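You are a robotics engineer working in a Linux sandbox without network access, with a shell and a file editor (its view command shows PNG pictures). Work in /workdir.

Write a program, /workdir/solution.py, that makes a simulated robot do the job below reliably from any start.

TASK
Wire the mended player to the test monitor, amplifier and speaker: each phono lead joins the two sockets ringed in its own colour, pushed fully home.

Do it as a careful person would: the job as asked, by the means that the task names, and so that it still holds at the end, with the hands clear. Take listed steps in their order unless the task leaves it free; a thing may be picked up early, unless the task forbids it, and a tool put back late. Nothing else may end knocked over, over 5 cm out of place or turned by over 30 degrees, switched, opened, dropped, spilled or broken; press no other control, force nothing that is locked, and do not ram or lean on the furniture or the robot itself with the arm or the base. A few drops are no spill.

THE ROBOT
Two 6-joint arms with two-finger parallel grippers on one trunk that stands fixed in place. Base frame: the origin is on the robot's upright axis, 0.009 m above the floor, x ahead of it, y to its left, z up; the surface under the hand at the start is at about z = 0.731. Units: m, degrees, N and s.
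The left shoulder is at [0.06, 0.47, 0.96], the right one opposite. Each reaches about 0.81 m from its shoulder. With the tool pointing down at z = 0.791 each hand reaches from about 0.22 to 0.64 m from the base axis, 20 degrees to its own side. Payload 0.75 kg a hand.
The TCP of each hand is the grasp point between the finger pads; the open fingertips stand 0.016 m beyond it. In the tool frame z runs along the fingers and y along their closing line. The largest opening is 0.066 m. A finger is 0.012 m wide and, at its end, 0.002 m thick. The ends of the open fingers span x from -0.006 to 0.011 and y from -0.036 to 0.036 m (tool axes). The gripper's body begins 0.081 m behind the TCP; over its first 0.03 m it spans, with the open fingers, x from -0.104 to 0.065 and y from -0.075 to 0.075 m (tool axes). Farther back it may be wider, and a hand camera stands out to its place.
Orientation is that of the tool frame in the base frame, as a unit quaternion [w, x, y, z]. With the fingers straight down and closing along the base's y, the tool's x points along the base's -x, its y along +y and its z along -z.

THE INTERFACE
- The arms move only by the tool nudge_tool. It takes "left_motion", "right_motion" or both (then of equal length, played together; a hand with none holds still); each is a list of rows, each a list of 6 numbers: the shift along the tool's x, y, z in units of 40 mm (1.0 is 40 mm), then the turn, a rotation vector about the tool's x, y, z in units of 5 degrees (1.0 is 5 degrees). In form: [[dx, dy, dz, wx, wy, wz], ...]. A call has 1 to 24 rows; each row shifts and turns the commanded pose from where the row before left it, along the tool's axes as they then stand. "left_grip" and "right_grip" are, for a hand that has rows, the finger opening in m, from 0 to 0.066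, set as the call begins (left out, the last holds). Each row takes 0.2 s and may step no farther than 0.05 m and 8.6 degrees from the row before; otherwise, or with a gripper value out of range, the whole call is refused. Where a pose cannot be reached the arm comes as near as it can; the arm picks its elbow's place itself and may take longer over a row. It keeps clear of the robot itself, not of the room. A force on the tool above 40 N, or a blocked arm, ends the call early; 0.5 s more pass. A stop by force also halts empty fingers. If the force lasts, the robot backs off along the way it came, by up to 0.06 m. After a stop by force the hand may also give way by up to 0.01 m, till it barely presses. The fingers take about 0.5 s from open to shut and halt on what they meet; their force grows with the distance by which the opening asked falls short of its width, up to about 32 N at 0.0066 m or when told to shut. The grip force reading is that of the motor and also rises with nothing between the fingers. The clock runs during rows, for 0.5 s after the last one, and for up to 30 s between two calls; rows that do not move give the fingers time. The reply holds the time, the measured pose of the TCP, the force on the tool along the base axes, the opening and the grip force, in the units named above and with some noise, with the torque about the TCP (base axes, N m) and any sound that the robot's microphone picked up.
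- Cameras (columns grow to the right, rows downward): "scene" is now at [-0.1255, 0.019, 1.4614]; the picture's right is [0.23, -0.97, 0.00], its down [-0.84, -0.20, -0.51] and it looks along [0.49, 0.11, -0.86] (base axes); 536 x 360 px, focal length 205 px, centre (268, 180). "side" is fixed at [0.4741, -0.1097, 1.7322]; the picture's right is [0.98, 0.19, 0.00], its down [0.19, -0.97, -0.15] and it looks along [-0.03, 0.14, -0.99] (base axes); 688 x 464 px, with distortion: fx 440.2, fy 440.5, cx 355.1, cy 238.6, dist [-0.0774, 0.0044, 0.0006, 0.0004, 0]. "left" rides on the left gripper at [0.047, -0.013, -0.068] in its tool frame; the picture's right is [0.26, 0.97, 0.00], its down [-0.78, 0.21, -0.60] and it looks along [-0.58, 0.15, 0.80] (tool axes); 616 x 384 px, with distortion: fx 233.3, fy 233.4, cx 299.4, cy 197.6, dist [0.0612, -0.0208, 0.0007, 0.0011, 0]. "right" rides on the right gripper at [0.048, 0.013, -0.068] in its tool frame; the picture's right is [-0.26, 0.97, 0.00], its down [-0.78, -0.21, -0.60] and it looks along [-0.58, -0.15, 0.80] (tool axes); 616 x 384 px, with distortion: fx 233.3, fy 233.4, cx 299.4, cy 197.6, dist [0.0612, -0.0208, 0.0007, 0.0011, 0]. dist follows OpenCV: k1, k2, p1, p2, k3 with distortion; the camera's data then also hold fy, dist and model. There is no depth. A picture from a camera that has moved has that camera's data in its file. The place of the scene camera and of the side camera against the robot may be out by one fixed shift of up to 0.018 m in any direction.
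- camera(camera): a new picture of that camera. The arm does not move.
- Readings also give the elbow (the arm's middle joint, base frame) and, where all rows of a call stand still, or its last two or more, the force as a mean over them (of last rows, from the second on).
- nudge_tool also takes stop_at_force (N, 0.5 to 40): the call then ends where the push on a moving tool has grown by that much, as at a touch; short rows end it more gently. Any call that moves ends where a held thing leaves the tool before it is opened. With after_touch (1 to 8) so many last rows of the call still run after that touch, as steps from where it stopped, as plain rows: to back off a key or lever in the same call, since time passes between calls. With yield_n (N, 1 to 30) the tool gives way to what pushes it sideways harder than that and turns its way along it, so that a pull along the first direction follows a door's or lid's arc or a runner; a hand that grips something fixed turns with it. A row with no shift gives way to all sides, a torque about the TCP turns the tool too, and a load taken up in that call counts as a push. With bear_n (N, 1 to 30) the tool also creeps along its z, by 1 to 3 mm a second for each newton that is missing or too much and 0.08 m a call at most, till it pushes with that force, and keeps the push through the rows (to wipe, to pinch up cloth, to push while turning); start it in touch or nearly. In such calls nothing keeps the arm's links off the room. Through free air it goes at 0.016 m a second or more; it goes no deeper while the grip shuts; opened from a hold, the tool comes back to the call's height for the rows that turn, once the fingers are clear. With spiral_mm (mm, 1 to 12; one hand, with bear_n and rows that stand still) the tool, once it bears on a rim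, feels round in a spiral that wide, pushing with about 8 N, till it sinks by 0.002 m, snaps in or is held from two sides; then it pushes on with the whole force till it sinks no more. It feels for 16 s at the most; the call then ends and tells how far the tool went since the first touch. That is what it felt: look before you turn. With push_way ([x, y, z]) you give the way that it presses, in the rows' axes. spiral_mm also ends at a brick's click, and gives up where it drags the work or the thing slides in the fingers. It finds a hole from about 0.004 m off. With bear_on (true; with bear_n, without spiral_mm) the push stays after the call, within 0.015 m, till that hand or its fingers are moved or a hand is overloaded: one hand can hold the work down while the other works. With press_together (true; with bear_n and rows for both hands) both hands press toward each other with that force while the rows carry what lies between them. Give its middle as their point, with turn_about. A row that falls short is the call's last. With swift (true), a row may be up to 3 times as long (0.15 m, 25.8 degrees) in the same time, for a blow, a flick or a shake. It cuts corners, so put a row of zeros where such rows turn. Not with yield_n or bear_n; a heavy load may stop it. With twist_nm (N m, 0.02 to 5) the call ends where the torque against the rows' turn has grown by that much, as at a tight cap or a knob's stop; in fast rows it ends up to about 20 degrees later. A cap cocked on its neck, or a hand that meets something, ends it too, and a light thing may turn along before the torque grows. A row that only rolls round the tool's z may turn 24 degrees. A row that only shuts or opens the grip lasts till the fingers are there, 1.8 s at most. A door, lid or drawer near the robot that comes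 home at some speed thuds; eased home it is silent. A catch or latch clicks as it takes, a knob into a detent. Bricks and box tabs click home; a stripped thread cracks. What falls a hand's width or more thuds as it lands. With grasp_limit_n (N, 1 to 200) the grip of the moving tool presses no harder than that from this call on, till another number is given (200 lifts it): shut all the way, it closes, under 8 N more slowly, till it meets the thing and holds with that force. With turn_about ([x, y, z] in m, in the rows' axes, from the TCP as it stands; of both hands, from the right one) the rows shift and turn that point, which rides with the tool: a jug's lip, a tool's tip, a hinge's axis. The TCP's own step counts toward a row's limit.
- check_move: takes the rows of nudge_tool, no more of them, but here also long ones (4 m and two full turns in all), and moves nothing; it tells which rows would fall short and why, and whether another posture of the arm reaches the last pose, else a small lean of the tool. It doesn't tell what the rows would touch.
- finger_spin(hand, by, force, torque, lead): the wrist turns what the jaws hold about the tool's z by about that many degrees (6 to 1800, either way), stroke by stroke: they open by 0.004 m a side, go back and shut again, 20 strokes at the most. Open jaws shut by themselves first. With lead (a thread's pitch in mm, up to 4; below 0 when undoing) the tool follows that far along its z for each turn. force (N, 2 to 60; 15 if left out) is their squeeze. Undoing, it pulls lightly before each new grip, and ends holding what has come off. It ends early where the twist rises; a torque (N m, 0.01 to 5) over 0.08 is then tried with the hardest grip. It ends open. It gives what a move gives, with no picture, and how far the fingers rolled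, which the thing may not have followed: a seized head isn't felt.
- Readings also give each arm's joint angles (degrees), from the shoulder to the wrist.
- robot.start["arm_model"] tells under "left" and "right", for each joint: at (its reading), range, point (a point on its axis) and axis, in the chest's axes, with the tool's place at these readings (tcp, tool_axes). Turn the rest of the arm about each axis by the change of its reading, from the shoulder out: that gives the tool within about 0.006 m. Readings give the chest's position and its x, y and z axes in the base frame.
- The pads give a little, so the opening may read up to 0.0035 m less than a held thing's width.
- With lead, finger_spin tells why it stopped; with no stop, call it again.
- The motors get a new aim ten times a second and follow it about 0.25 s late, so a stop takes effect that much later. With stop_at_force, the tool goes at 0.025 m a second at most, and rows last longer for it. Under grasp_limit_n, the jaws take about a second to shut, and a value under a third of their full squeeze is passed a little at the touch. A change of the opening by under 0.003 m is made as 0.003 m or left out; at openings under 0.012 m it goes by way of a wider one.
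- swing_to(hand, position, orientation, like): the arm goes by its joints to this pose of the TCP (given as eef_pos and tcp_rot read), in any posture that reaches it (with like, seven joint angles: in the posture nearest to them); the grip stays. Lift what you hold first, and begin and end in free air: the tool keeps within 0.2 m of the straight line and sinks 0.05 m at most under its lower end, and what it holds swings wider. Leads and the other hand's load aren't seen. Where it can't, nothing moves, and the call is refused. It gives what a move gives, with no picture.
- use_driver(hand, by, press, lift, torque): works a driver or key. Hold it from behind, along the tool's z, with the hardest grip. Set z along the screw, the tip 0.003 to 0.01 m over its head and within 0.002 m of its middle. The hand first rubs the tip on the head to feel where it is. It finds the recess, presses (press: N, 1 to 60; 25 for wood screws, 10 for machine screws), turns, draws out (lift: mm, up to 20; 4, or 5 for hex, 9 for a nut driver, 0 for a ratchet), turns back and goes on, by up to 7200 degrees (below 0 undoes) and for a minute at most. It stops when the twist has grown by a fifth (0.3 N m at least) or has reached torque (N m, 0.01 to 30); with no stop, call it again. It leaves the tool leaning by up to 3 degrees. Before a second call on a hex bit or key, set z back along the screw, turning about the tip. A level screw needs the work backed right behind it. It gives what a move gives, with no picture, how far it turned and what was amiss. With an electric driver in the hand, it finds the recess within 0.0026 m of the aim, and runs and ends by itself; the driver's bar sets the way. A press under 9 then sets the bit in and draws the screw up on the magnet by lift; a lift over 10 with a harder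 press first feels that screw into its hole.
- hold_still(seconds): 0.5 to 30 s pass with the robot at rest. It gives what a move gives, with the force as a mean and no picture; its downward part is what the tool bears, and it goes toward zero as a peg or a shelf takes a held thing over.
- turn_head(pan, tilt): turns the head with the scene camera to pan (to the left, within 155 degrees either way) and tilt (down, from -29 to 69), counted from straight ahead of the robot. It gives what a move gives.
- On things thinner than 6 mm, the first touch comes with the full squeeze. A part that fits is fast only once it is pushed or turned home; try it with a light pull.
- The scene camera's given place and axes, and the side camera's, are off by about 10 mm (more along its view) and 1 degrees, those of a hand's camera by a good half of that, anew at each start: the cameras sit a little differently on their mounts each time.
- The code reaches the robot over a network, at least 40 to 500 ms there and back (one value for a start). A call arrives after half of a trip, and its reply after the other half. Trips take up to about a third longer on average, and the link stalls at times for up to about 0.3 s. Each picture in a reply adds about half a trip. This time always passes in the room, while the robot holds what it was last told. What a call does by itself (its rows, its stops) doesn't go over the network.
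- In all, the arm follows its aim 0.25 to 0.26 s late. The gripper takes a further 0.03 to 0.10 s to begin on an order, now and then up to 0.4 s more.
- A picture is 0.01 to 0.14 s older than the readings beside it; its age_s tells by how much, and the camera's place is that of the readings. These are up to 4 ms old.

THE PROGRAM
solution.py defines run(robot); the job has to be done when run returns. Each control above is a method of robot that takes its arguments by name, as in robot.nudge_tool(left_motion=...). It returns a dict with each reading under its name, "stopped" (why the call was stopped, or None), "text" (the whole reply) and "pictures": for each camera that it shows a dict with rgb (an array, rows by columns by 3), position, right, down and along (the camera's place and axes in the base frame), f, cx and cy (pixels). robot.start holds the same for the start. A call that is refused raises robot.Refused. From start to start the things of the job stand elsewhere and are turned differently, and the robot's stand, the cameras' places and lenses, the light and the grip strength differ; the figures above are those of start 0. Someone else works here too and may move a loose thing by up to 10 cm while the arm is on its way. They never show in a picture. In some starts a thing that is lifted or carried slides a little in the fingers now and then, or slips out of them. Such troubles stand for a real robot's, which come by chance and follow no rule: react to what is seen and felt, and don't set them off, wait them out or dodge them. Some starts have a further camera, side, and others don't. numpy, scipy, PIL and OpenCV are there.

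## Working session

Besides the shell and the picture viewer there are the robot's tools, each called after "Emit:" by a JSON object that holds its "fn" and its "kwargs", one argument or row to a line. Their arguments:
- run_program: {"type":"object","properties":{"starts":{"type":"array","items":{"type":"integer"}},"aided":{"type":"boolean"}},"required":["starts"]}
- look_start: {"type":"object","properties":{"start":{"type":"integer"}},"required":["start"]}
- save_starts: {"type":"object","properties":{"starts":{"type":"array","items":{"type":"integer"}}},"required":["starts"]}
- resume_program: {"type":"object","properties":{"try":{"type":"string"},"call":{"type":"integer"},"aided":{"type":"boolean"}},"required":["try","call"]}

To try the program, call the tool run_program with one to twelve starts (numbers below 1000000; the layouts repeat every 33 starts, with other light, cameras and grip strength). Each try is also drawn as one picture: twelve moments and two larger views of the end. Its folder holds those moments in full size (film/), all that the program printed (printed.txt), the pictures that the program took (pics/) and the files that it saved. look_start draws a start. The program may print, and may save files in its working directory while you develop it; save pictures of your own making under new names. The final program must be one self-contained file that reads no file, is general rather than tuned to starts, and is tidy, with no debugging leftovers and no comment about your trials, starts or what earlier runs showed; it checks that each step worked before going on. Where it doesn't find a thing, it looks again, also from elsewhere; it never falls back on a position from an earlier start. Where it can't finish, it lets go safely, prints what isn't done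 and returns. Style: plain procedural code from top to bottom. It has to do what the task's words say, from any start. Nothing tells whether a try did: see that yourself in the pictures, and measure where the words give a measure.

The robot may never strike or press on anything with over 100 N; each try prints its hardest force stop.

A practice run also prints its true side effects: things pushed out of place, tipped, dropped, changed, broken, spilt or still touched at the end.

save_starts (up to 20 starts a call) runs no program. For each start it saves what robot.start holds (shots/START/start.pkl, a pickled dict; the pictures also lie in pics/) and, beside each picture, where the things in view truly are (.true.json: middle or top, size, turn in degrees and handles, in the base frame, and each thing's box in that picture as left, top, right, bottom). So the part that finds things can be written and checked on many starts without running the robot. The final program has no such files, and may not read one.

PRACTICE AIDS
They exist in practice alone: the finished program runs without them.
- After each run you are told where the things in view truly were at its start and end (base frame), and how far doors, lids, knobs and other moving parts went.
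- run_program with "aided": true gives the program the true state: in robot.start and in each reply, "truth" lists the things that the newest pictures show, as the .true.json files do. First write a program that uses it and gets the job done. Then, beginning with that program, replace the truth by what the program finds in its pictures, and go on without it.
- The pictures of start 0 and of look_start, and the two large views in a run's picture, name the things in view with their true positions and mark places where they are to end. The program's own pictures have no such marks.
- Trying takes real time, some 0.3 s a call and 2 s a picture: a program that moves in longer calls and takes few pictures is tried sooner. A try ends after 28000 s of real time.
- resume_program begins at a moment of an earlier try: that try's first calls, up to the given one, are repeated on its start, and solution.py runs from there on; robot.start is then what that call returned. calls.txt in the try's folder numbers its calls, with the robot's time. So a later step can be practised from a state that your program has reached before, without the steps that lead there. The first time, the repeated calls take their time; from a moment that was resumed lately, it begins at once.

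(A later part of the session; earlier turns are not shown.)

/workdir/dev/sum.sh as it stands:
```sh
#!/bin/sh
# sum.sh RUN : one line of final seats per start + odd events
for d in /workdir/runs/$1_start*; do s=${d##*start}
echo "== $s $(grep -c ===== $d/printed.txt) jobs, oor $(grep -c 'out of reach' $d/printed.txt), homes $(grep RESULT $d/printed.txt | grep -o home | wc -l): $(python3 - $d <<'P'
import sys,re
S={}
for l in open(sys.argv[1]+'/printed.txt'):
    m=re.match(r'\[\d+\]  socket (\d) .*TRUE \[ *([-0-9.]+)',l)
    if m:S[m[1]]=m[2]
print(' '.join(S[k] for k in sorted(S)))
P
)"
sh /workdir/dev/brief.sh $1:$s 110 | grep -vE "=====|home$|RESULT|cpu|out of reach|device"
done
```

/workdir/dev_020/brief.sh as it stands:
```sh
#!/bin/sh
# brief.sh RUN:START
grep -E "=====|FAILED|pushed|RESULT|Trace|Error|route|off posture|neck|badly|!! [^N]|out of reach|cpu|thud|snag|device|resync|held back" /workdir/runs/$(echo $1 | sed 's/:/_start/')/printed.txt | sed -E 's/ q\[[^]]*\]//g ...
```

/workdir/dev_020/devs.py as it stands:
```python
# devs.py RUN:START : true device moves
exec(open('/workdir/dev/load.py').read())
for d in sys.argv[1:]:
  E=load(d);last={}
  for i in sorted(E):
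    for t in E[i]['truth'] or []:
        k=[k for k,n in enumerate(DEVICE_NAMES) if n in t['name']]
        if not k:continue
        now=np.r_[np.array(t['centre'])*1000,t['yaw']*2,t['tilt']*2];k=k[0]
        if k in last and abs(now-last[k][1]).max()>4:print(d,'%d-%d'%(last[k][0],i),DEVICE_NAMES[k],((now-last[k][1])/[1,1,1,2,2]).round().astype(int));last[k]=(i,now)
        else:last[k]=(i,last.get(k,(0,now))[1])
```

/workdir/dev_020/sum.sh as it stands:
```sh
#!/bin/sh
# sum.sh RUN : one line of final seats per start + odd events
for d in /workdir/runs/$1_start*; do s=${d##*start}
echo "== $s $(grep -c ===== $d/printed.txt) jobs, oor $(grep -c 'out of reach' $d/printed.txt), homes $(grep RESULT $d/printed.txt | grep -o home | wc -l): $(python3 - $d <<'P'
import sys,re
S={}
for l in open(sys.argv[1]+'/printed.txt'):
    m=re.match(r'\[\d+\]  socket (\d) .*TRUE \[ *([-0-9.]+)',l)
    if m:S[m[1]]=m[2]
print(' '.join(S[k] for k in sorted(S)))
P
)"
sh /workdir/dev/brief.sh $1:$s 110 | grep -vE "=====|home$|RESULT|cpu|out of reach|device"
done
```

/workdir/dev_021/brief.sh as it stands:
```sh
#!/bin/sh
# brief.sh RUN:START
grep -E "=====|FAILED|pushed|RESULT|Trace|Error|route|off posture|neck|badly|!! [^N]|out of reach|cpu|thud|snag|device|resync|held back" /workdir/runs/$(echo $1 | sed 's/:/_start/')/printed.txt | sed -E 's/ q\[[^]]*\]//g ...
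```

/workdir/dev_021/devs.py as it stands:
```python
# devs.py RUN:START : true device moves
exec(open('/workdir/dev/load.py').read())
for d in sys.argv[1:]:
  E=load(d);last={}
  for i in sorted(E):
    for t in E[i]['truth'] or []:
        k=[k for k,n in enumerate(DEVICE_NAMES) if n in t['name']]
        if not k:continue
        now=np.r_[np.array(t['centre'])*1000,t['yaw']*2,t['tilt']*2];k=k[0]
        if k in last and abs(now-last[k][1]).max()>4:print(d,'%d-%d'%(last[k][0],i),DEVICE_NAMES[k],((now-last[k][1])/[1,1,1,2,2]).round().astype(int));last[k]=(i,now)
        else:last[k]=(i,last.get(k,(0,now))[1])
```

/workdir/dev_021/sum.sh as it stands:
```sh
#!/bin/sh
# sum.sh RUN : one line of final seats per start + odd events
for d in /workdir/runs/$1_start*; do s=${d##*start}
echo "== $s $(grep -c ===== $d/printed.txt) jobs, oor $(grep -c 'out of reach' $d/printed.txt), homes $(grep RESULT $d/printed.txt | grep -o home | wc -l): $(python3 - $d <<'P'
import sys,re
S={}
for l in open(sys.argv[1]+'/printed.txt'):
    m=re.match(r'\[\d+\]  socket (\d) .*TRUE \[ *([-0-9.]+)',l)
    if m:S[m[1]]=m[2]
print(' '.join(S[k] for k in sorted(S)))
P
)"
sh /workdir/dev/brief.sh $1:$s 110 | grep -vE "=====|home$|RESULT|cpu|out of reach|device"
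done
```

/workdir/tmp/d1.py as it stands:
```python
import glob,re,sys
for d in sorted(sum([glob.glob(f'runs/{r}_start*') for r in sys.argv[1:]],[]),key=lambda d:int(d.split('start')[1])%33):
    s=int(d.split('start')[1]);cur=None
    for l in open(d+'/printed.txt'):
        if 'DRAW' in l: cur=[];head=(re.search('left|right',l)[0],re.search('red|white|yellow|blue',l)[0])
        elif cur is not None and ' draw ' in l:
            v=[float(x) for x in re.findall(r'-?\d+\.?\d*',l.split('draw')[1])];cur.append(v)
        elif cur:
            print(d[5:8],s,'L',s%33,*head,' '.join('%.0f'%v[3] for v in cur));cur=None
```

Emit:
{"fn": "run_program", "kwargs": {
  "starts": [1003,79,112,92,125,1021,1034,110,143,113,128,120],
  "aided": true
}}

```text
start 1003: the program ran to its end; ended at 1872 s after 1058 calls; force stops 0; side effects: none; picture: runs/024_start1003/film.png
truly, at the start (base frame, m): yellow phono lead middle [0.332, 0.154, 0.745]; yellow phono plug middle [0.322, 0.015, 0.748], turned 4.0 degrees; yellow phono plug middle [0.366, 0.019, 0.748], turned 1.0 degrees; white phono lead middle [0.438, 0.24, 0.745]; white phono plug middle [0.44, 0.101, 0.748], turned -169.0 degrees; white phono plug middle [0.483, 0.108, 0.748], turned 6.0 degrees; red phono lead middle [0.504, -0.282, 0.745]; red phono plug middle [0.43, -0.166, 0.748], turned 27.0 degrees; red phono plug middle [0.471, -0.146, 0.748], turned 23.0 degrees; blue phono lead middle [0.431, -0.293, 0.746]; blue phono plug middle [0.326, -0.199, 0.748], turned -141.0 degrees; blue phono plug middle [0.362, -0.174, 0.748], turned -143.0 degrees; test amplifier middle [0.623, -0.192, 0.786], turned -86.0 degrees; test monitor middle [0.583, 0.291, 0.839], turned -86.0 degrees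; mended player middle [0.604, 0.062, 0.777], turned -86.0 degrees; test speaker middle [0.636, -0.382, 0.844], turned -86.0 degrees
truly, at the end (base frame, m): yellow phono lead middle [0.377, 0.141, 0.766]; yellow phono plug middle [0.485, 0.248, 0.778], turned -78.0 degrees; yellow phono plug middle [0.496, 0.13, 0.778], turned -83.0 degrees; white phono lead middle [0.408, 0.003, 0.763]; white phono plug middle [0.502, 0.04, 0.778], turned -83.0 degrees; white phono plug middle [0.51, -0.113, 0.778], turned 84.0 degrees; red phono lead middle [0.462, -0.034, 0.77]; red phono plug middle [0.508, -0.173, 0.778], turned -91.0 degrees; red phono plug middle [0.507, -0.019, 0.778], turned 91.0 degrees; blue phono lead middle [0.463, -0.358, 0.759]; blue phono plug middle [0.506, -0.253, 0.778], turned -95.0 degrees; blue phono plug middle [0.532, -0.375, 0.778], turned -95.0 degrees; test monitor middle [0.583, 0.291, 0.839], turned -86.0 degrees; test speaker middle [0.636, -0.38, 0.844], turned -87.0 degrees; blue cloth middle [0.495, 0.675, 0.763], its own corners [[0.628, 0.636, 0.743], [0.577, 0.708, 0.743], [0.426, 0.733, 0.743], [0.37, 0.585, 0.764]], 28% lying open; test amplifier middle [0.613, -0.186, 0.786], turned -91.0 degrees

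start 79: the program ran to its end; ended at 1917 s after 1212 calls; force stops 0; side effects: none; picture: runs/024_start79/film.png
truly, at the start (base frame, m): yellow phono lead middle [0.332, 0.154, 0.739]; yellow phono plug middle [0.322, 0.015, 0.742], turned 4.0 degrees; yellow phono plug middle [0.366, 0.019, 0.742], turned 1.0 degrees; white phono lead middle [0.438, 0.24, 0.739]; white phono plug middle [0.44, 0.101, 0.742], turned -169.0 degrees; white phono plug middle [0.483, 0.108, 0.742], turned 6.0 degrees; red phono lead middle [0.504, -0.282, 0.739]; red phono plug middle [0.43, -0.166, 0.742], turned 27.0 degrees; red phono plug middle [0.471, -0.146, 0.742], turned 23.0 degrees; blue phono lead middle [0.431, -0.293, 0.74]; blue phono plug middle [0.326, -0.199, 0.742], turned -141.0 degrees; blue phono plug middle [0.362, -0.174, 0.742], turned -143.0 degrees; test monitor middle [0.583, 0.291, 0.833], turned -86.0 degrees; mended player middle [0.604, 0.062, 0.771], turned -86.0 degrees; test amplifier middle [0.623, -0.192, 0.78], turned -86.0 degrees
truly, at the end (base frame, m): yellow phono lead middle [0.381, 0.173, 0.748]; yellow phono plug middle [0.496, 0.13, 0.772], turned -83.0 degrees; yellow phono plug middle [0.485, 0.249, 0.772], turned -86.0 degrees; white phono lead middle [0.405, 0.014, 0.76]; white phono plug middle [0.502, 0.041, 0.772], turned -80.0 degrees; white phono plug middle [0.511, -0.113, 0.773], turned -91.0 degrees; red phono lead middle [0.408, -0.09, 0.753]; red phono plug middle [0.509, -0.173, 0.772], turned 88.0 degrees; red phono plug middle [0.507, -0.019, 0.772], turned 96.0 degrees; blue phono lead middle [0.422, -0.358, 0.75]; blue phono plug middle [0.507, -0.253, 0.772], turned 90.0 degrees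; blue phono plug middle [0.531, -0.374, 0.773], turned 87.0 degrees; test monitor middle [0.583, 0.291, 0.833], turned -86.0 degrees; test speaker middle [0.635, -0.379, 0.838], turned -87.0 degrees; blue cloth middle [0.495, 0.675, 0.757], its own corners [[0.628, 0.636, 0.737], [0.577, 0.708, 0.737], [0.426, 0.733, 0.737], [0.37, 0.585, 0.758]], 28% lying open

start 112: the program ran to its end; ended at 1809 s after 1004 calls; force stops 0; side effects: none; picture: runs/024_start112/film.png
truly, at the start (base frame, m): yellow phono lead middle [0.332, 0.154, 0.738]; yellow phono plug middle [0.322, 0.015, 0.742], turned 4.0 degrees; yellow phono plug middle [0.366, 0.019, 0.742], turned 1.0 degrees; white phono lead middle [0.438, 0.24, 0.738]; white phono plug middle [0.44, 0.101, 0.742], turned -169.0 degrees; white phono plug middle [0.483, 0.108, 0.742], turned 6.0 degrees; red phono lead middle [0.504, -0.282, 0.739]; red phono plug middle [0.43, -0.166, 0.742], turned 27.0 degrees; red phono plug middle [0.471, -0.146, 0.742], turned 23.0 degrees; blue phono lead middle [0.431, -0.293, 0.739]; blue phono plug middle [0.326, -0.199, 0.742], turned -141.0 degrees; blue phono plug middle [0.362, -0.174, 0.742], turned -143.0 degrees; test amplifier middle [0.623, -0.192, 0.779], turned -86.0 degrees; test speaker middle [0.636, -0.382, 0.837], turned -86.0 degrees; mended player middle [0.604, 0.062, 0.77], turned -86.0 degrees; test monitor middle [0.583, 0.291, 0.832], turned -86.0 degrees
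truly, at the end (base frame, m): yellow phono lead middle [0.38, 0.141, 0.753]; yellow phono plug middle [0.485, 0.248, 0.771], turned 91.0 degrees; yellow phono plug middle [0.496, 0.13, 0.771], turned -53.0 degrees; white phono lead middle [0.41, 0.001, 0.758]; white phono plug middle [0.502, 0.04, 0.771], turned 90.0 degrees; white phono plug middle [0.51, -0.118, 0.772], turned 90.0 degrees; red phono lead middle [0.442, -0.042, 0.758]; red phono plug middle [0.511, -0.179, 0.771], turned -88.0 degrees; red phono plug middle [0.507, -0.019, 0.772], turned -87.0 degrees; blue phono lead middle [0.4, -0.34, 0.751]; blue phono plug middle [0.511, -0.258, 0.771], turned -66.0 degrees; blue phono plug middle [0.531, -0.373, 0.772], turned -88.0 degrees; test monitor middle [0.583, 0.291, 0.832], turned -86.0 degrees; test speaker middle [0.635, -0.379, 0.837], turned -87.0 degrees; blue cloth middle [0.495, 0.675, 0.757], its own corners [[0.628, 0.636, 0.736], [0.577, 0.708, 0.736], [0.426, 0.733, 0.736], [0.37, 0.585, 0.758]], 28% lying open; test amplifier middle [0.616, -0.188, 0.779], turned -90.0 degrees

start 92: the program ran to its end; ended at 1450 s after 880 calls; force stops 0; side effects: none; picture: runs/024_start92/film.png
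truly, at the start (base frame, m): yellow phono lead middle [0.287, 0.361, 0.746]; yellow phono plug middle [0.307, 0.223, 0.749], turned 16.0 degrees; yellow phono plug middle [0.349, 0.236, 0.749], turned 13.0 degrees; white phono lead middle [0.438, 0.159, 0.746]; white phono plug middle [0.427, 0.02, 0.749], turned -174.0 degrees; white phono plug middle [0.471, 0.023, 0.749], turned 1.0 degrees; red phono lead middle [0.383, -0.16, 0.746]; red phono plug middle [0.313, -0.04, 0.749], turned 19.0 degrees; red phono plug middle [0.354, -0.024, 0.749], turned -155.0 degrees; blue phono lead middle [0.502, -0.343, 0.746]; blue phono plug middle [0.443, -0.217, 0.749], turned -163.0 degrees; blue phono plug middle [0.486, -0.204, 0.749], turned 16.0 degrees; test monitor middle [0.55, 0.355, 0.84], turned -71.0 degrees; mended player middle [0.601, 0.103, 0.778], turned -86.0 degrees; test amplifier middle [0.617, -0.151, 0.787], turned -86.0 degrees; test speaker middle [0.628, -0.341, 0.845], turned -86.0 degrees
truly, at the end (base frame, m): yellow phono lead middle [0.347, 0.211, 0.758]; yellow phono plug middle [0.492, 0.175, 0.779], turned 87.0 degrees; yellow phono plug middle [0.466, 0.289, 0.779], turned -56.0 degrees; white phono lead middle [0.386, -0.005, 0.758]; white phono plug middle [0.498, 0.085, 0.779], turned 89.0 degrees; white phono plug middle [0.508, -0.089, 0.779], turned 87.0 degrees; red phono lead middle [0.439, -0.111, 0.765]; red phono plug middle [0.513, -0.149, 0.78], turned 89.0 degrees; red phono plug middle [0.502, 0.025, 0.779], turned -85.0 degrees; blue phono lead middle [0.44, -0.322, 0.758]; blue phono plug middle [0.518, -0.229, 0.779], turned 95.0 degrees; blue phono plug middle [0.525, -0.335, 0.779], turned 92.0 degrees;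 test monitor middle [0.55, 0.355, 0.84], turned -71.0 degrees; test speaker middle [0.629, -0.34, 0.845], turned -87.0 degrees; blue cloth middle [0.496, 0.717, 0.764], its own corners [[0.629, 0.677, 0.744], [0.579, 0.749, 0.744], [0.428, 0.776, 0.744], [0.371, 0.628, 0.765]], 28% lying open

start 125: the program ran to its end; ended at 1365 s after 844 calls; force stops 0; side effects: none; picture: runs/024_start125/film.png
truly, at the start (base frame, m): yellow phono lead middle [0.287, 0.361, 0.74]; yellow phono plug middle [0.307, 0.223, 0.743], turned 16.0 degrees; yellow phono plug middle [0.349, 0.236, 0.743], turned 13.0 degrees; white phono lead middle [0.438, 0.159, 0.74]; white phono plug middle [0.427, 0.02, 0.743], turned -174.0 degrees; white phono plug middle [0.471, 0.023, 0.743], turned 1.0 degrees; red phono lead middle [0.383, -0.16, 0.74]; red phono plug middle [0.313, -0.04, 0.743], turned 19.0 degrees; red phono plug middle [0.354, -0.024, 0.743], turned -155.0 degrees; blue phono lead middle [0.502, -0.343, 0.74]; blue phono plug middle [0.443, -0.217, 0.743], turned -163.0 degrees; blue phono plug middle [0.486, -0.204, 0.743], turned 16.0 degrees; mended player middle [0.601, 0.103, 0.771], turned -86.0 degrees; test monitor middle [0.55, 0.355, 0.833], turned -71.0 degrees; test amplifier middle [0.617, -0.151, 0.78], turned -86.0 degrees; test speaker middle [0.628, -0.341, 0.839], turned -86.0 degrees
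truly, at the end (base frame, m): yellow phono lead middle [0.347, 0.211, 0.752]; yellow phono plug middle [0.493, 0.172, 0.773], turned 87.0 degrees; yellow phono plug middle [0.466, 0.289, 0.773], turned 62.0 degrees; white phono lead middle [0.387, -0.008, 0.752]; white phono plug middle [0.499, 0.082, 0.773], turned 83.0 degrees; white phono plug middle [0.508, -0.089, 0.772], turned 76.0 degrees; red phono lead middle [0.44, -0.117, 0.754]; red phono plug middle [0.513, -0.149, 0.773], turned 94.0 degrees; red phono plug middle [0.502, 0.021, 0.773], turned -90.0 degrees; blue phono lead middle [0.453, -0.349, 0.751]; blue phono plug middle [0.526, -0.339, 0.773], turned -88.0 degrees; blue phono plug middle [0.519, -0.23, 0.773], turned 95.0 degrees; test monitor middle [0.55, 0.355, 0.833], turned -71.0 degrees; test speaker middle [0.63, -0.342, 0.838], turned -86.0 degrees; blue cloth middle [0.496, 0.717, 0.758], its own corners [[0.629, 0.677, 0.738], [0.579, 0.749, 0.738], [0.428, 0.776, 0.738], [0.371, 0.628, 0.759]], 28% lying open

start 1021: the program ran to its end; ended at 1438 s after 884 calls; force stops 0; side effects: none; picture: runs/024_start1021/film.png
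truly, at the start (base frame, m): yellow phono lead middle [0.368, 0.216, 0.74]; yellow phono plug middle [0.305, 0.092, 0.743], turned -19.0 degrees; yellow phono plug middle [0.347, 0.079, 0.743], turned -22.0 degrees; white phono lead middle [0.46, 0.222, 0.74]; white phono plug middle [0.441, 0.084, 0.743], turned -178.0 degrees; white phono plug middle [0.485, 0.085, 0.743], turned -3.0 degrees; red phono lead middle [0.552, -0.13, 0.74]; red phono plug middle [0.469, -0.018, 0.743], turned 27.0 degrees; red phono plug middle [0.508, 0.002, 0.743], turned 27.0 degrees; blue phono lead middle [0.48, -0.25, 0.74]; blue phono plug middle [0.378, -0.156, 0.743], turned -141.0 degrees; blue phono plug middle [0.412, -0.129, 0.743], turned -141.0 degrees; test monitor middle [0.607, 0.352, 0.834], turned -82.0 degrees
truly, at the end (base frame, m): yellow phono lead middle [0.419, 0.269, 0.753]; yellow phono plug middle [0.512, 0.303, 0.773], turned 86.0 degrees; yellow phono plug middle [0.53, 0.18, 0.773], turned -67.0 degrees; white phono lead middle [0.423, -0.002, 0.755]; white phono plug middle [0.537, 0.089, 0.773], turned 88.0 degrees; white phono plug middle [0.548, -0.081, 0.774], turned 106.0 degrees; red phono lead middle [0.468, -0.062, 0.759]; red phono plug middle [0.541, 0.03, 0.773], turned -87.0 degrees; red phono plug middle [0.553, -0.141, 0.773], turned 95.0 degrees; blue phono lead middle [0.491, -0.31, 0.762]; blue phono plug middle [0.556, -0.333, 0.773], turned 87.0 degrees; blue phono plug middle [0.559, -0.221, 0.773], turned 95.0 degrees; test monitor middle [0.607, 0.352, 0.834], turned -82.0 degrees; test speaker middle [0.66, -0.338, 0.839], turned -87.0 degrees

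start 1034: the program ran to its end; ended at 2559 s after 1256 calls; force stops 0; side effects: none; picture: runs/024_start1034/film.png
truly, at the start (base frame, m): yellow phono lead middle [0.495, 0.077, 0.735]; yellow phono plug middle [0.431, -0.046, 0.738], turned -20.0 degrees; yellow phono plug middle [0.473, -0.06, 0.738], turned -20.0 degrees; white phono lead middle [0.412, 0.253, 0.735]; white phono plug middle [0.4, 0.114, 0.738], turned -175.0 degrees; white phono plug middle [0.443, 0.117, 0.738], turned 0.0 degrees; red phono lead middle [0.396, -0.292, 0.735]; red phono plug middle [0.42, -0.156, 0.738], turned -22.0 degrees; red phono plug middle [0.462, -0.17, 0.738], turned 167.0 degrees; blue phono lead middle [0.436, -0.214, 0.739]; blue phono plug middle [0.337, -0.119, 0.738], turned -143.0 degrees; blue phono plug middle [0.373, -0.094, 0.738], turned -145.0 degrees; test monitor middle [0.572, 0.281, 0.829], turned -85.0 degrees; mended player middle [0.595, 0.052, 0.767], turned -85.0 degrees; test amplifier middle [0.615, -0.202, 0.776], turned -85.0 degrees; test speaker middle [0.629, -0.392, 0.834], turned -85.0 degrees
truly, at the end (base frame, m): yellow phono lead middle [0.438, 0.129, 0.755]; yellow phono plug middle [0.474, 0.237, 0.768], turned 96.0 degrees; yellow phono plug middle [0.486, 0.115, 0.768], turned -85.0 degrees; white phono lead middle [0.45, -0.01, 0.77]; white phono plug middle [0.505, -0.141, 0.768], turned 93.0 degrees; white phono plug middle [0.493, 0.026, 0.768], turned 94.0 degrees; red phono lead middle [0.379, -0.112, 0.75]; red phono plug middle [0.498, -0.034, 0.768], turned 98.0 degrees; red phono plug middle [0.511, -0.202, 0.768], turned 98.0 degrees; blue phono lead middle [0.459, -0.359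, 0.752]; blue phono plug middle [0.526, -0.39, 0.768], turned -79.0 degrees; blue phono plug middle [0.518, -0.282, 0.768], turned 97.0 degrees; test monitor middle [0.572, 0.281, 0.829], turned -85.0 degrees; test speaker middle [0.63, -0.392, 0.834], turned -85.0 degrees; blue cloth middle [0.481, 0.664, 0.753], its own corners [[0.614, 0.626, 0.733], [0.563, 0.697, 0.733], [0.412, 0.721, 0.733], [0.357, 0.573, 0.754]], 28% lying open; test amplifier middle [0.616, -0.202, 0.776], turned -85.0 degrees

start 110: the program ran to its end; ended at 3677 s after 1841 calls; force stops 0; side effects: none; picture: runs/024_start110/film.png
truly, at the start (base frame, m): yellow phono lead middle [0.495, 0.077, 0.736]; yellow phono plug middle [0.431, -0.046, 0.739], turned -20.0 degrees; yellow phono plug middle [0.473, -0.06, 0.739], turned -20.0 degrees; white phono lead middle [0.412, 0.253, 0.736]; white phono plug middle [0.4, 0.114, 0.739], turned -175.0 degrees; white phono plug middle [0.443, 0.117, 0.739], turned 0.0 degrees; red phono lead middle [0.396, -0.292, 0.736]; red phono plug middle [0.42, -0.156, 0.739], turned -22.0 degrees; red phono plug middle [0.462, -0.17, 0.739], turned 167.0 degrees; blue phono lead middle [0.436, -0.214, 0.74]; blue phono plug middle [0.337, -0.119, 0.739], turned -143.0 degrees; blue phono plug middle [0.373, -0.094, 0.739], turned -145.0 degrees; test monitor middle [0.572, 0.281, 0.83], turned -85.0 degrees; mended player middle [0.595, 0.052, 0.768], turned -85.0 degrees
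truly, at the end (base frame, m): yellow phono lead middle [0.444, 0.152, 0.755]; yellow phono plug middle [0.486, 0.118, 0.77], turned 95.0 degrees; yellow phono plug middle [0.475, 0.238, 0.769], turned 97.0 degrees; white phono lead middle [0.375, -0.064, 0.758]; white phono plug middle [0.493, 0.029, 0.769], turned 96.0 degrees; white phono plug middle [0.505, -0.142, 0.769], turned 90.0 degrees; red phono lead middle [0.375, -0.133, 0.749]; red phono plug middle [0.497, -0.031, 0.769], turned -139.0 degrees; red phono plug middle [0.511, -0.202, 0.769], turned 108.0 degrees; blue phono lead middle [0.467, -0.361, 0.751]; blue phono plug middle [0.526, -0.392, 0.77], turned -77.0 degrees; blue phono plug middle [0.518, -0.282, 0.769], turned -91.0 degrees; test monitor middle [0.573, 0.281, 0.83], turned -85.0 degrees; test speaker middle [0.631, -0.393, 0.835], turned -85.0 degrees; blue cloth middle [0.481, 0.664, 0.754], its own corners [[0.614, 0.626, 0.734], [0.563, 0.697, 0.734], [0.412, 0.721, 0.734], [0.357, 0.573, 0.755]], 28% lying open; test amplifier middle [0.616, -0.203, 0.777], turned -85.0 degrees

start 143: the program ran to its end; ended at 1653 s after 1004 calls; force stops 0; side effects: none; picture: runs/024_start143/film.png
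truly, at the start (base frame, m): yellow phono lead middle [0.495, 0.077, 0.741]; yellow phono plug middle [0.431, -0.046, 0.745], turned -20.0 degrees; yellow phono plug middle [0.473, -0.06, 0.745], turned -20.0 degrees; white phono lead middle [0.412, 0.253, 0.741]; white phono plug middle [0.4, 0.114, 0.745], turned -175.0 degrees; white phono plug middle [0.443, 0.117, 0.745], turned 0.0 degrees; red phono lead middle [0.396, -0.292, 0.741]; red phono plug middle [0.42, -0.156, 0.745], turned -22.0 degrees; red phono plug middle [0.462, -0.17, 0.745], turned 167.0 degrees; blue phono lead middle [0.436, -0.214, 0.745]; blue phono plug middle [0.337, -0.119, 0.745], turned -143.0 degrees; blue phono plug middle [0.373, -0.094, 0.745], turned -145.0 degrees; mended player middle [0.595, 0.052, 0.773], turned -85.0 degrees; test monitor middle [0.572, 0.281, 0.835], turned -85.0 degrees; test amplifier middle [0.615, -0.202, 0.782], turned -85.0 degrees
truly, at the end (base frame, m): yellow phono lead middle [0.4, 0.132, 0.772]; yellow phono plug middle [0.474, 0.238, 0.774], turned -85.0 degrees; yellow phono plug middle [0.486, 0.119, 0.774], turned 95.0 degrees; white phono lead middle [0.381, -0.065, 0.756]; white phono plug middle [0.493, 0.029, 0.774], turned 93.0 degrees; white phono plug middle [0.506, -0.141, 0.774], turned 90.0 degrees; red phono lead middle [0.375, -0.133, 0.753]; red phono plug middle [0.497, -0.031, 0.774], turned 106.0 degrees; red phono plug middle [0.511, -0.201, 0.774], turned -91.0 degrees; blue phono lead middle [0.46, -0.359, 0.759]; blue phono plug middle [0.526, -0.388, 0.775], turned -67.0 degrees; blue phono plug middle [0.518, -0.281, 0.774], turned 97.0 degrees; test monitor middle [0.572, 0.281, 0.835], turned -85.0 degrees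; test speaker middle [0.63, -0.391, 0.84], turned -86.0 degrees; blue cloth middle [0.481, 0.664, 0.759], its own corners [[0.614, 0.626, 0.739], [0.563, 0.697, 0.739], [0.412, 0.721, 0.739], [0.357, 0.573, 0.76]], 28% lying open; test amplifier middle [0.617, -0.202, 0.782], turned -85.0 degrees

start 113: the program ran to its end; ended at 1654 s after 886 calls; force stops 0; side effects: none; picture: runs/024_start113/film.png
truly, at the start (base frame, m): yellow phono lead middle [0.381, 0.159, 0.746]; yellow phono plug middle [0.284, 0.059, 0.749], turned -36.0 degrees; yellow phono plug middle [0.32, 0.034, 0.749], turned -39.0 degrees; white phono lead middle [0.463, 0.116, 0.746]; white phono plug middle [0.41, -0.013, 0.749], turned 167.0 degrees; white phono plug middle [0.452, -0.023, 0.749], turned 167.0 degrees; red phono lead middle [0.409, -0.268, 0.746]; red phono plug middle [0.363, -0.141, 0.749], turned -168.0 degrees; red phono plug middle [0.406, -0.132, 0.749], turned -158.0 degrees; blue phono lead middle [0.345, -0.369, 0.746]; blue phono plug middle [0.332, -0.23, 0.749], turned 177.0 degrees; blue phono plug middle [0.376, -0.233, 0.749], turned 177.0 degrees; test amplifier middle [0.566, -0.224, 0.787], turned -95.0 degrees; test speaker middle [0.534, -0.413, 0.845], turned -94.0 degrees; mended player middle [0.589, 0.03, 0.778], turned -95.0 degrees; test monitor middle [0.585, 0.263, 0.84], turned -95.0 degrees
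truly, at the end (base frame, m): yellow phono lead middle [0.413, 0.205, 0.767]; yellow phono plug middle [0.484, 0.222, 0.779], turned 88.0 degrees; yellow phono plug middle [0.493, 0.115, 0.779], turned 84.0 degrees; white phono lead middle [0.412, -0.068, 0.762]; white phono plug middle [0.469, -0.144, 0.779], turned -97.0 degrees; white phono plug middle [0.485, 0.025, 0.779], turned -96.0 degrees; red phono lead middle [0.349, -0.087, 0.765]; red phono plug middle [0.464, -0.204, 0.779], turned 84.0 degrees; red phono plug middle [0.48, -0.035, 0.779], turned -94.0 degrees; blue phono lead middle [0.338, -0.367, 0.766]; blue phono plug middle [0.456, -0.284, 0.779], turned 85.0 degrees; blue phono plug middle [0.432, -0.396, 0.779], turned 84.0 degrees; test speaker middle [0.534, -0.413, 0.845], turned -94.0 degrees; test monitor middle [0.586, 0.255, 0.84], turned -91.0 degrees; test amplifier middle [0.567, -0.224, 0.787], turned -96.0 degrees; blue cloth middle [0.582, 0.653, 0.764], its own corners [[0.707, 0.592, 0.744], [0.669, 0.672, 0.744], [0.524, 0.721, 0.744], [0.444, 0.585, 0.765]], 28% lying open

start 128: the program ran to its end; ended at 2132 s after 1102 calls; force stops 0; side effects: none; picture: runs/024_start128/film.png
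truly, at the start (base frame, m): yellow phono lead middle [0.345, 0.205, 0.738]; yellow phono plug middle [0.294, 0.076, 0.742], turned -13.0 degrees; yellow phono plug middle [0.337, 0.066, 0.742], turned -16.0 degrees; white phono lead middle [0.466, 0.297, 0.738]; white phono plug middle [0.452, 0.17, 0.742], turned 164.0 degrees; white phono plug middle [0.494, 0.157, 0.742], turned -19.0 degrees; red phono lead middle [0.482, -0.219, 0.739]; red phono plug middle [0.425, -0.093, 0.742], turned 15.0 degrees; red phono plug middle [0.467, -0.081, 0.742], turned 15.0 degrees; blue phono lead middle [0.313, -0.178, 0.738]; blue phono plug middle [0.256, -0.051, 0.742], turned -164.0 degrees; blue phono plug middle [0.298, -0.04, 0.742], turned -164.0 degrees; test monitor middle [0.628, 0.308, 0.832], turned -92.0 degrees; mended player middle [0.625, 0.078, 0.77], turned -92.0 degrees; test amplifier middle [0.617, -0.177, 0.779], turned -92.0 degrees
truly, at the end (base frame, m): yellow phono lead middle [0.415, 0.251, 0.752]; yellow phono plug middle [0.526, 0.276, 0.772], turned 59.0 degrees; yellow phono plug middle [0.524, 0.158, 0.772], turned 79.0 degrees; white phono lead middle [0.483, -0.013, 0.752]; white phono plug middle [0.512, -0.086, 0.772], turned -97.0 degrees; white phono plug middle [0.521, 0.067, 0.772], turned -86.0 degrees; red phono lead middle [0.455, -0.091, 0.76]; red phono plug middle [0.519, 0.007, 0.772], turned -91.0 degrees; red phono plug middle [0.505, -0.146, 0.772], turned -97.0 degrees; blue phono lead middle [0.414, -0.212, 0.75]; blue phono plug middle [0.502, -0.336, 0.772], turned 87.0 degrees; blue phono plug middle [0.494, -0.224, 0.772], turned -113.0 degrees; test speaker middle [0.601, -0.367, 0.837], turned -102.0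 degrees; test monitor middle [0.628, 0.308, 0.832], turned -92.0 degrees; test amplifier middle [0.607, -0.169, 0.779], turned -98.0 degrees

start 120: the program ran to its end; ended at 2523 s after 1355 calls; force stops 0; side effects: none; picture: runs/024_start120/film.png
truly, at the start (base frame, m): yellow phono lead middle [0.213, 0.086, 0.749]; yellow phono plug middle [0.254, -0.047, 0.753], turned 25.0 degrees; yellow phono plug middle [0.293, -0.028, 0.753], turned 22.0 degrees; white phono lead middle [0.386, 0.167, 0.749]; white phono plug middle [0.364, 0.039, 0.753], turned 164.0 degrees; white phono plug middle [0.406, 0.026, 0.753], turned -19.0 degrees; red phono lead middle [0.414, -0.234, 0.749]; red phono plug middle [0.337, -0.118, 0.753], turned 24.0 degrees; red phono plug middle [0.377, -0.1, 0.753], turned -152.0 degrees; blue phono lead middle [0.223, -0.31, 0.749]; blue phono plug middle [0.254, -0.174, 0.753], turned 159.0 degrees; blue phono plug middle [0.294, -0.19, 0.753], turned 159.0 degrees; test amplifier middle [0.525, -0.221, 0.79], turned -94.0 degrees; test speaker middle [0.487, -0.43, 0.848], turned -107.0 degrees; test monitor middle [0.532, 0.267, 0.843], turned -92.0 degrees; mended player middle [0.541, 0.034, 0.781], turned -94.0 degrees
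truly, at the end (base frame, m): yellow phono lead middle [0.337, 0.152, 0.76]; yellow phono plug middle [0.429, 0.236, 0.782], turned -82.0 degrees; yellow phono plug middle [0.443, 0.122, 0.782], turned 86.0 degrees; white phono lead middle [0.365, 0.026, 0.761]; white phono plug middle [0.437, 0.032, 0.782], turned -76.0 degrees; white phono plug middle [0.414, -0.118, 0.782], turned -99.0 degrees; red phono lead middle [0.309, -0.105, 0.771]; red phono plug middle [0.401, -0.177, 0.782], turned 78.0 degrees; red phono plug middle [0.433, -0.027, 0.782], turned 85.0 degrees; blue phono lead middle [0.265, -0.31, 0.762]; blue phono plug middle [0.392, -0.39, 0.783], turned 71.0 degrees; blue phono plug middle [0.384, -0.255, 0.782], turned -107.0 degrees; test speaker middle [0.488, -0.43, 0.848], turned -107.0 degrees; test monitor middle [0.532, 0.267, 0.843], turned -92.0 degrees; test amplifier middle [0.501, -0.209, 0.79], turned -102.0 degrees; blue cloth middle [0.516, 0.656, 0.767], its own corners [[0.642, 0.599, 0.747], [0.602, 0.677, 0.747], [0.456, 0.723, 0.747], [0.38, 0.584, 0.768]], 28% lying open
```

```bash
cd /workdir; sh dev/sum.sh 024 | cut -c1-130; python3 tmp/d1.py 024; for s in 1003 92 125 128 120; do grep -h " speaker " runs/024_start$s/printed.txt | sed -E 's/.*speaker //; s/np.float64//g; s/[][() ]//g; s/\.0//g' | tr '\n' ' '; echo; done
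```

```text
== 1003 14 jobs, oor 1, homes 8: 0.6 -0.1 -0.4 0.5 0.7 -0.2 -0.8 0.9
[144] settle held back [ 5.6 -10.6 -5.8] 5.083
[193] badly held False
[193] FAILED push
[233] FAILED pick
[387] settle held back [ -5.3 -4.6 -12.6] 5.782
[415] badly held False
[415] FAILED push
== 1021 11 jobs, oor 0, homes 8: 0.5 -1.1 -0.4 -0.5 -0.4 0.4 0.8 0.9
[137] settle held back [10.3 -8.5 -4.3] 3.506
== 1034 16 jobs, oor 0, homes 8: -0.1 0.2 -0.6 -0.9 -0.4 0.4 0.4 1.1
[149] !! stopped in row 3 (left hand): the held thing left the tool; the commanded pose is now the measured on
[589] settle held back [ -7.3 -1.1 -11.5] 5.829
[772] pushed 30 17.879 7.499 [-9.3 -1.1 -0.8] tipped
[776] FAILED push
[886] FAILED push
== 110 28 jobs, oor 4, homes 8: 0. -0.1 0.6 0.5 -0.3 0.5 0.5 -0.
[581] settle held back [ -6. 4.1 -14. ] 4.825
[711] pushed 33 -8.821 13.473 [ -9.3 -11.9 -2.8] missed
[714] FAILED push
[861] pushed 14 -9.313 13.088 [-9.4 -4.1 -3.7] missed
[864] FAILED push
[993] FAILED pick
[1078] FAILED pick
[1177] FAILED pick
[1264] FAILED pick
[1373] FAILED pick
[1463] FAILED pick
[1549] FAILED pick
[1665] pushed 22 11.576 4.548 [-4.8 -1.3 -3.8] tipped
[1669] FAILED push
[1692] FAILED pick
[1736] resync
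== 112 11 jobs, oor 2, homes 8: 0.6 -0.1 -0.4 0.5 -1. 0. 0. 1.
[507] off posture [ 13.4 9.8 136.3 40.3 -10.6 -29.6] [ 13. 9.7 136.3 47.1 -10.8 -37.7]
== 113 10 jobs, oor 0, homes 8: -0. 0.1 -0.1 0.2 -0.8 0.5 0.9 1.6
== 120 15 jobs, oor 3, homes 8: -0.5 -0.5 -0.2 -0.1 1. 0.5 0.1 1.
[122] !! stopped in row 5 (right hand): the held thing left the tool; the commanded pose is now the measured o
[455] pushed 11 -13.375 13.16 [-10.5 -3.6 -2. ] missed
[458] FAILED push
[865] settle held back [ -3.9 -2.7 -13.5] 3.371
[1184] snag [-2.4 -1.2 0.3] [-2.4 16.8 1.3]
[1282] !! stopped in row 6 (left hand): the arm was blocked; the commanded pose is now the measured one [stopp
[1283] pushed 43 5.521 18.352 [ 2.3 -3.9 0.5] stuck
== 125 12 jobs, oor 0, homes 8: 0.5 0. -0.3 -1.5 -0.3 0.5 0.8 1.
[92] settle held back [ 5.9 -14.6 -4.3] 6.233
[289] FAILED pick
== 128 13 jobs, oor 0, homes 8: 0.6 -0.7 -0.5 -0.4 -0.6 0.8 0.8 1.2
[156] settle held back [ -0.7 -7.4 -11.8] 9.084
[593] !! stopped in row 3 (left hand): the arm was blocked; the commanded pose is now the measured one [stoppe
[594] pushed 38 -5.636 20.155 [ 0.9 -1.5 0.9] stuck
== 143 13 jobs, oor 4, homes 8: 0. -0.1 0.6 0.5 -0.3 -0.5 -0.5 1.
[717] FAILED pick
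[823] pushed 26 16.116 6.289 [-7.8 2. -4.1] tipped
[910] FAILED push
== 79 16 jobs, oor 1, homes 8: 0.7 -0.1 -0.3 0.5 -0.5 -0.4 0.4 0.9
[145] settle held back [ 7.3 -11.1 -5.4] 3.147
[817] badly held True
[817] FAILED push
[1117] !! stopped in row 4 (right hand): the arm was blocked; the commanded pose is now the measured one [stop
[1118] pushed 37 -0.872 25.162 [-6.3 -6.7 1.4] stuck
== 92 11 jobs, oor 0, homes 8: 0.5 0. -0.3 -0.5 -0.3 0.5 -0.1 0.9
[91] settle held back [ 9.2 -9.6 -0.1] 8.542
024 110 L 11 left yellow 6
024 143 L 11 left yellow 7
024 1034 L 11 left yellow 4
024 112 L 13 right red 2
024 112 L 13 right blue 1
024 79 L 13 right red 4
024 79 L 13 right blue 3
024 1003 L 13 right red 2
024 113 L 14 left white 0
024 113 L 14 right red -0
024 120 L 21 right red 10
024 125 L 26 right blue 5
024 92 L 26 right blue 4
024 128 L 29 right red 3
024 1021 L 31 right red 7
0,105 0,105 1,106 1,107 1,108 1,108 3,108 109,4             
3,107 3,107 2,107 0,107 0 0 
4,106 4,106 3,107 1,107 3 3  
114,0 113,0 114,0 114,0 112,0 112,5 118,15 127             
```

```bash
cd /workdir && sh dev/brief.sh 024:110 130 | grep -v "home$" | cut -c1-125; cat dev/part.sh; sh dev/part.sh 024:110 640 715 1625 1670 | cut -c1-150; python3 dev/devs.py 024:110 024:120 024:1034
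```

```text
[26] !! None ["right hand out of reach, approached as far as the arm can: row 13 (row 13: the arm cant take that pose from th
[93] ===== left 30/20/10 c1.5 (yellow, [430, -46], -108) -> DRAW
[169] device 1 [-10.6 -16.2 5.4] 6
[221] ===== right 43/0/0 c0.0 (blue, [337, -123], 125) -> right 43/None/12 c1.0 7
[309] ===== right 43/0/0 c0.0 (blue, [374, -98], 122) -> right 43/None/0 c0.8 6
[391] ===== right 43/-30/0 c0.9 (red, [460, -176], 71) -> right 43/None/0 c0.7 5
[463] ===== right 35/0/0 c0.0 (red, [418, -161], 71) -> right 35/None/0 c0.6 3
[550] ===== left 15/20/10 c1.6 (white, [442, 118], -87) -> left 15/0/0 c0.1 (white, [318, -12], 0)
[581] settle held back [ -6. 4.1 -14. ] 4.825
[589] ===== right 35/30/0 c1.0 (white, [323, -19], -49) -> right 35/None/0 c0.6 4
[648] ===== left 35/0/0 c0.0 (white, [400, 96], 20) -> left 35/None/-12 c1.2 2
[711] pushed 33 -8.821 13.473 [ -9.3 -11.9 -2.8] missed
[714] FAILED push
[727] ===== right 35/0/0 c0.4 (white, [332, 117], 69) -> right 35/None/12 c0.9 2
[806] ===== left 43/30/0 c0.7 (yellow, [364, 38], -126) -> left 43/None/0 c0.7 0
[861] pushed 14 -9.313 13.088 [-9.4 -4.1 -3.7] missed
[864] FAILED push
[882] ===== left 0/0/0 c0.1 (yellow, [425, 83], 91) -> left 0/0/0 c0.0 (yellow, [381, 213], 60)
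[918] ===== left 43/0/0 c0.0 (yellow, [380, 215], 57) -> left 43/None/0 c1.1 0
[988] ===== left 27/0/0 c0.4 (yellow, [307, 74], 30) -> left 27/None/0 c0.9 1
[993] FAILED pick
[1047] ===== left 0/180/0 c0.0 (yellow, [311, 64], 7) -> left 0/180/0 c0.0 (yellow, [370, 92], 0)
[1074] ===== left 35/0/0 c0.0 (yellow, [356, 90], -12) -> left 35/None/0 c0.6 1
[1078] FAILED pick
[1132] ===== left 0/180/0 c0.0 (yellow, [356, 92], -4) -> left 0/180/0 c0.0 (yellow, [333, 49], 0)
[1173] ===== left 35/-15/0 c0.2 (yellow, [333, 57], 39) -> left 35/None/0 c0.6 1
[1177] FAILED pick
[1231] ===== left 30/0/0 c0.0 (yellow, [333, 52], 29) -> left 30/0/0 c0.0 (yellow, [369, 112], 30)
[1260] ===== left 35/0/0 c0.0 (yellow, [351, 105], -15) -> left 35/None/0 c0.6 1
[1264] FAILED pick
[1318] ===== left 15/180/0 c0.0 (yellow, [352, 107], -10) -> left 15/180/0 c0.0 (yellow, [332, 69], 0)
[1369] ===== left 35/0/0 c0.0 (yellow, [329, 71], 31) -> left 35/None/0 c0.6 1
[1373] FAILED pick
[1427] ===== left 0/180/0 c0.0 (yellow, [330, 70], 30) -> left 0/180/0 c0.0 (yellow, [347, 130], 30)
[1456] ===== left 35/0/0 c0.0 (yellow, [330, 120], -25) -> left 35/None/0 c0.6 1
[1457] !! None ["left hand out of reach, approached as far as the arm can: row 14 (row 14: the arm cant take that pose from t
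[1459] !! None ["left hand out of reach, approached as far as the arm can: row 1 (row 1: the arm cant take that pose from thi
[1463] FAILED pick
[1517] ===== left 0/180/0 c0.0 (yellow, [333, 126], -4) -> left 0/180/0 c0.0 (yellow, [384, 173], 0)
[1546] ===== left 43/0/0 c0.0 (yellow, [370, 166], -48) -> left 43/None/0 c0.7 1
[1549] FAILED pick
[1602] ===== left 27/-15/0 c0.6 (yellow, [368, 172], -39) -> left 27/None/0 c0.9 1
[1604] !! None ["left hand out of reach, approached as far as the arm can: row 12 (row 12: the arm cant take that pose from t
[1665] pushed 22 11.576 4.548 [-4.8 -1.3 -3.8] tipped
[1669] FAILED push
[1682] device 1 [ 8.4 13.2 -3.5] 1
[1687] ===== left 35/-15/0 c0.7 (yellow, [338, 27], 45) -> left 35/None/0 c0.6 1
[1692] FAILED pick
[1736] resync
[1747] ===== left 27/-30/0 c0.7 (yellow, [337, 23], 33) -> left 27/None/0 c1.3 1
[1841] RESULT {7: home, 6: home, 5: home, 3: home, 4: home, 2: home, 0: home, 1: home}
[1841] cpu 388.906
#!/bin/sh
# part.sh RUN:START from to [from to ...]
f=/workdir/runs/$(echo $1 | sed 's/:/_start/')/printed.txt; shift
while [ $# -gt 1 ]; do awk -F'[][]' -v a=$1 -v b=$2 '$2>=a && $2<=b' $f | sed -E 's/ +/ /g; s/\.0([],])/\1/g' | tr -d "'" | sed -E "s#; the commanded pose.*##; s#\(the readings.*##; s#out of reach, appr.*#out of reach#" | cut -c1-220; shift 2; done
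[642] socket 4 [-0.8 -0.1 0.2] -0.306 32 proud 1.459 0.594 TRUE [-0.3 0.4 -1.5] tilt 92
[648] scan 3 of 3 y(387,72,155 c1.0 u0.11) w(400,96,20 c1.0) y(364,40,-134 c0.5)
[648] ===== left 35/0/0 c0.0 q[ -62 46 88 47 51 -114] (white, [400, 96], 20) -> left 35/None/-12 c1.2 q[-57 53 67 42 43 -98] 2
[652] look 0 [ 1.2 -0.5 0.4] 6.651 [ 0.2 -0.9 3.2] 0.906 0.906 0.675 0.028
[656] look 0 [-0.8 -0.5 1.1] 7.769 [-0.1 0.1 0.6] 1.0 0.953 0.496 0.017
[659] at 0.013 [-1. 0.6 -0.6] [-1.3 4.3 2.1]
[661] at 0 [0.7 0.3 1.1] [-3. 6.1 4.4]
[662] look 0 [-0.4 -0.1 0.3] 8.037 [-0.3 0.7 0.2] 0.938 0.917 0.305 0.017
[662] at 0 [1.1 0.4 0.8] [-3. 6.1 4.4]
[663] shut 10.9 [-2.2 6.4 3.4]
[665] held [-0.1 -0. 0.1] [-0.5 0.1 -0.8] 0.952 0.355 1
[668] ring [1.5 0.5 0.5] 48 2
[671] held [0.1 0. 0.1] [0.2 0.2 0.3] 1.0 0.467 1
[674] ring [ 3.3 0.3 -0.8]
[711] pushed 33 -8.821 13.473 [ -9.3 -11.9 -2.8] missed
[713] missed
[714] FAILED push
[1636] ring [-0.9 0.2 0.4] 39 2
[1639] held [0.4 0.4 0.1] [0.9 1.5 1.8] 0.696 1.028 7
[1641] ring [-0.5 0.2 0.1]
[1665] pushed 22 11.576 4.548 [-4.8 -1.3 -3.8] tipped
[1667] held [-0.5 -0.1 -0.3] [0.3 0.1 0.6] 0.364 1.163 7
[1668] missed
[1669] FAILED push
024:110 110-165 player [-11  -8   0   5   0]
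024:110 1641-1667 player [ 9  6  0 -4  0]
024:120 81-129 amplifier [-25  13   0  -9   0]
024:120 81-131 player [-3  6  0 -2  0]
024:120 1231-1287 player [5 0 0 2 0]
024:1034 107-157 player [-12  -7   0   5   0]
024:1034 735-774 player [14  4  0 -5  0]
```

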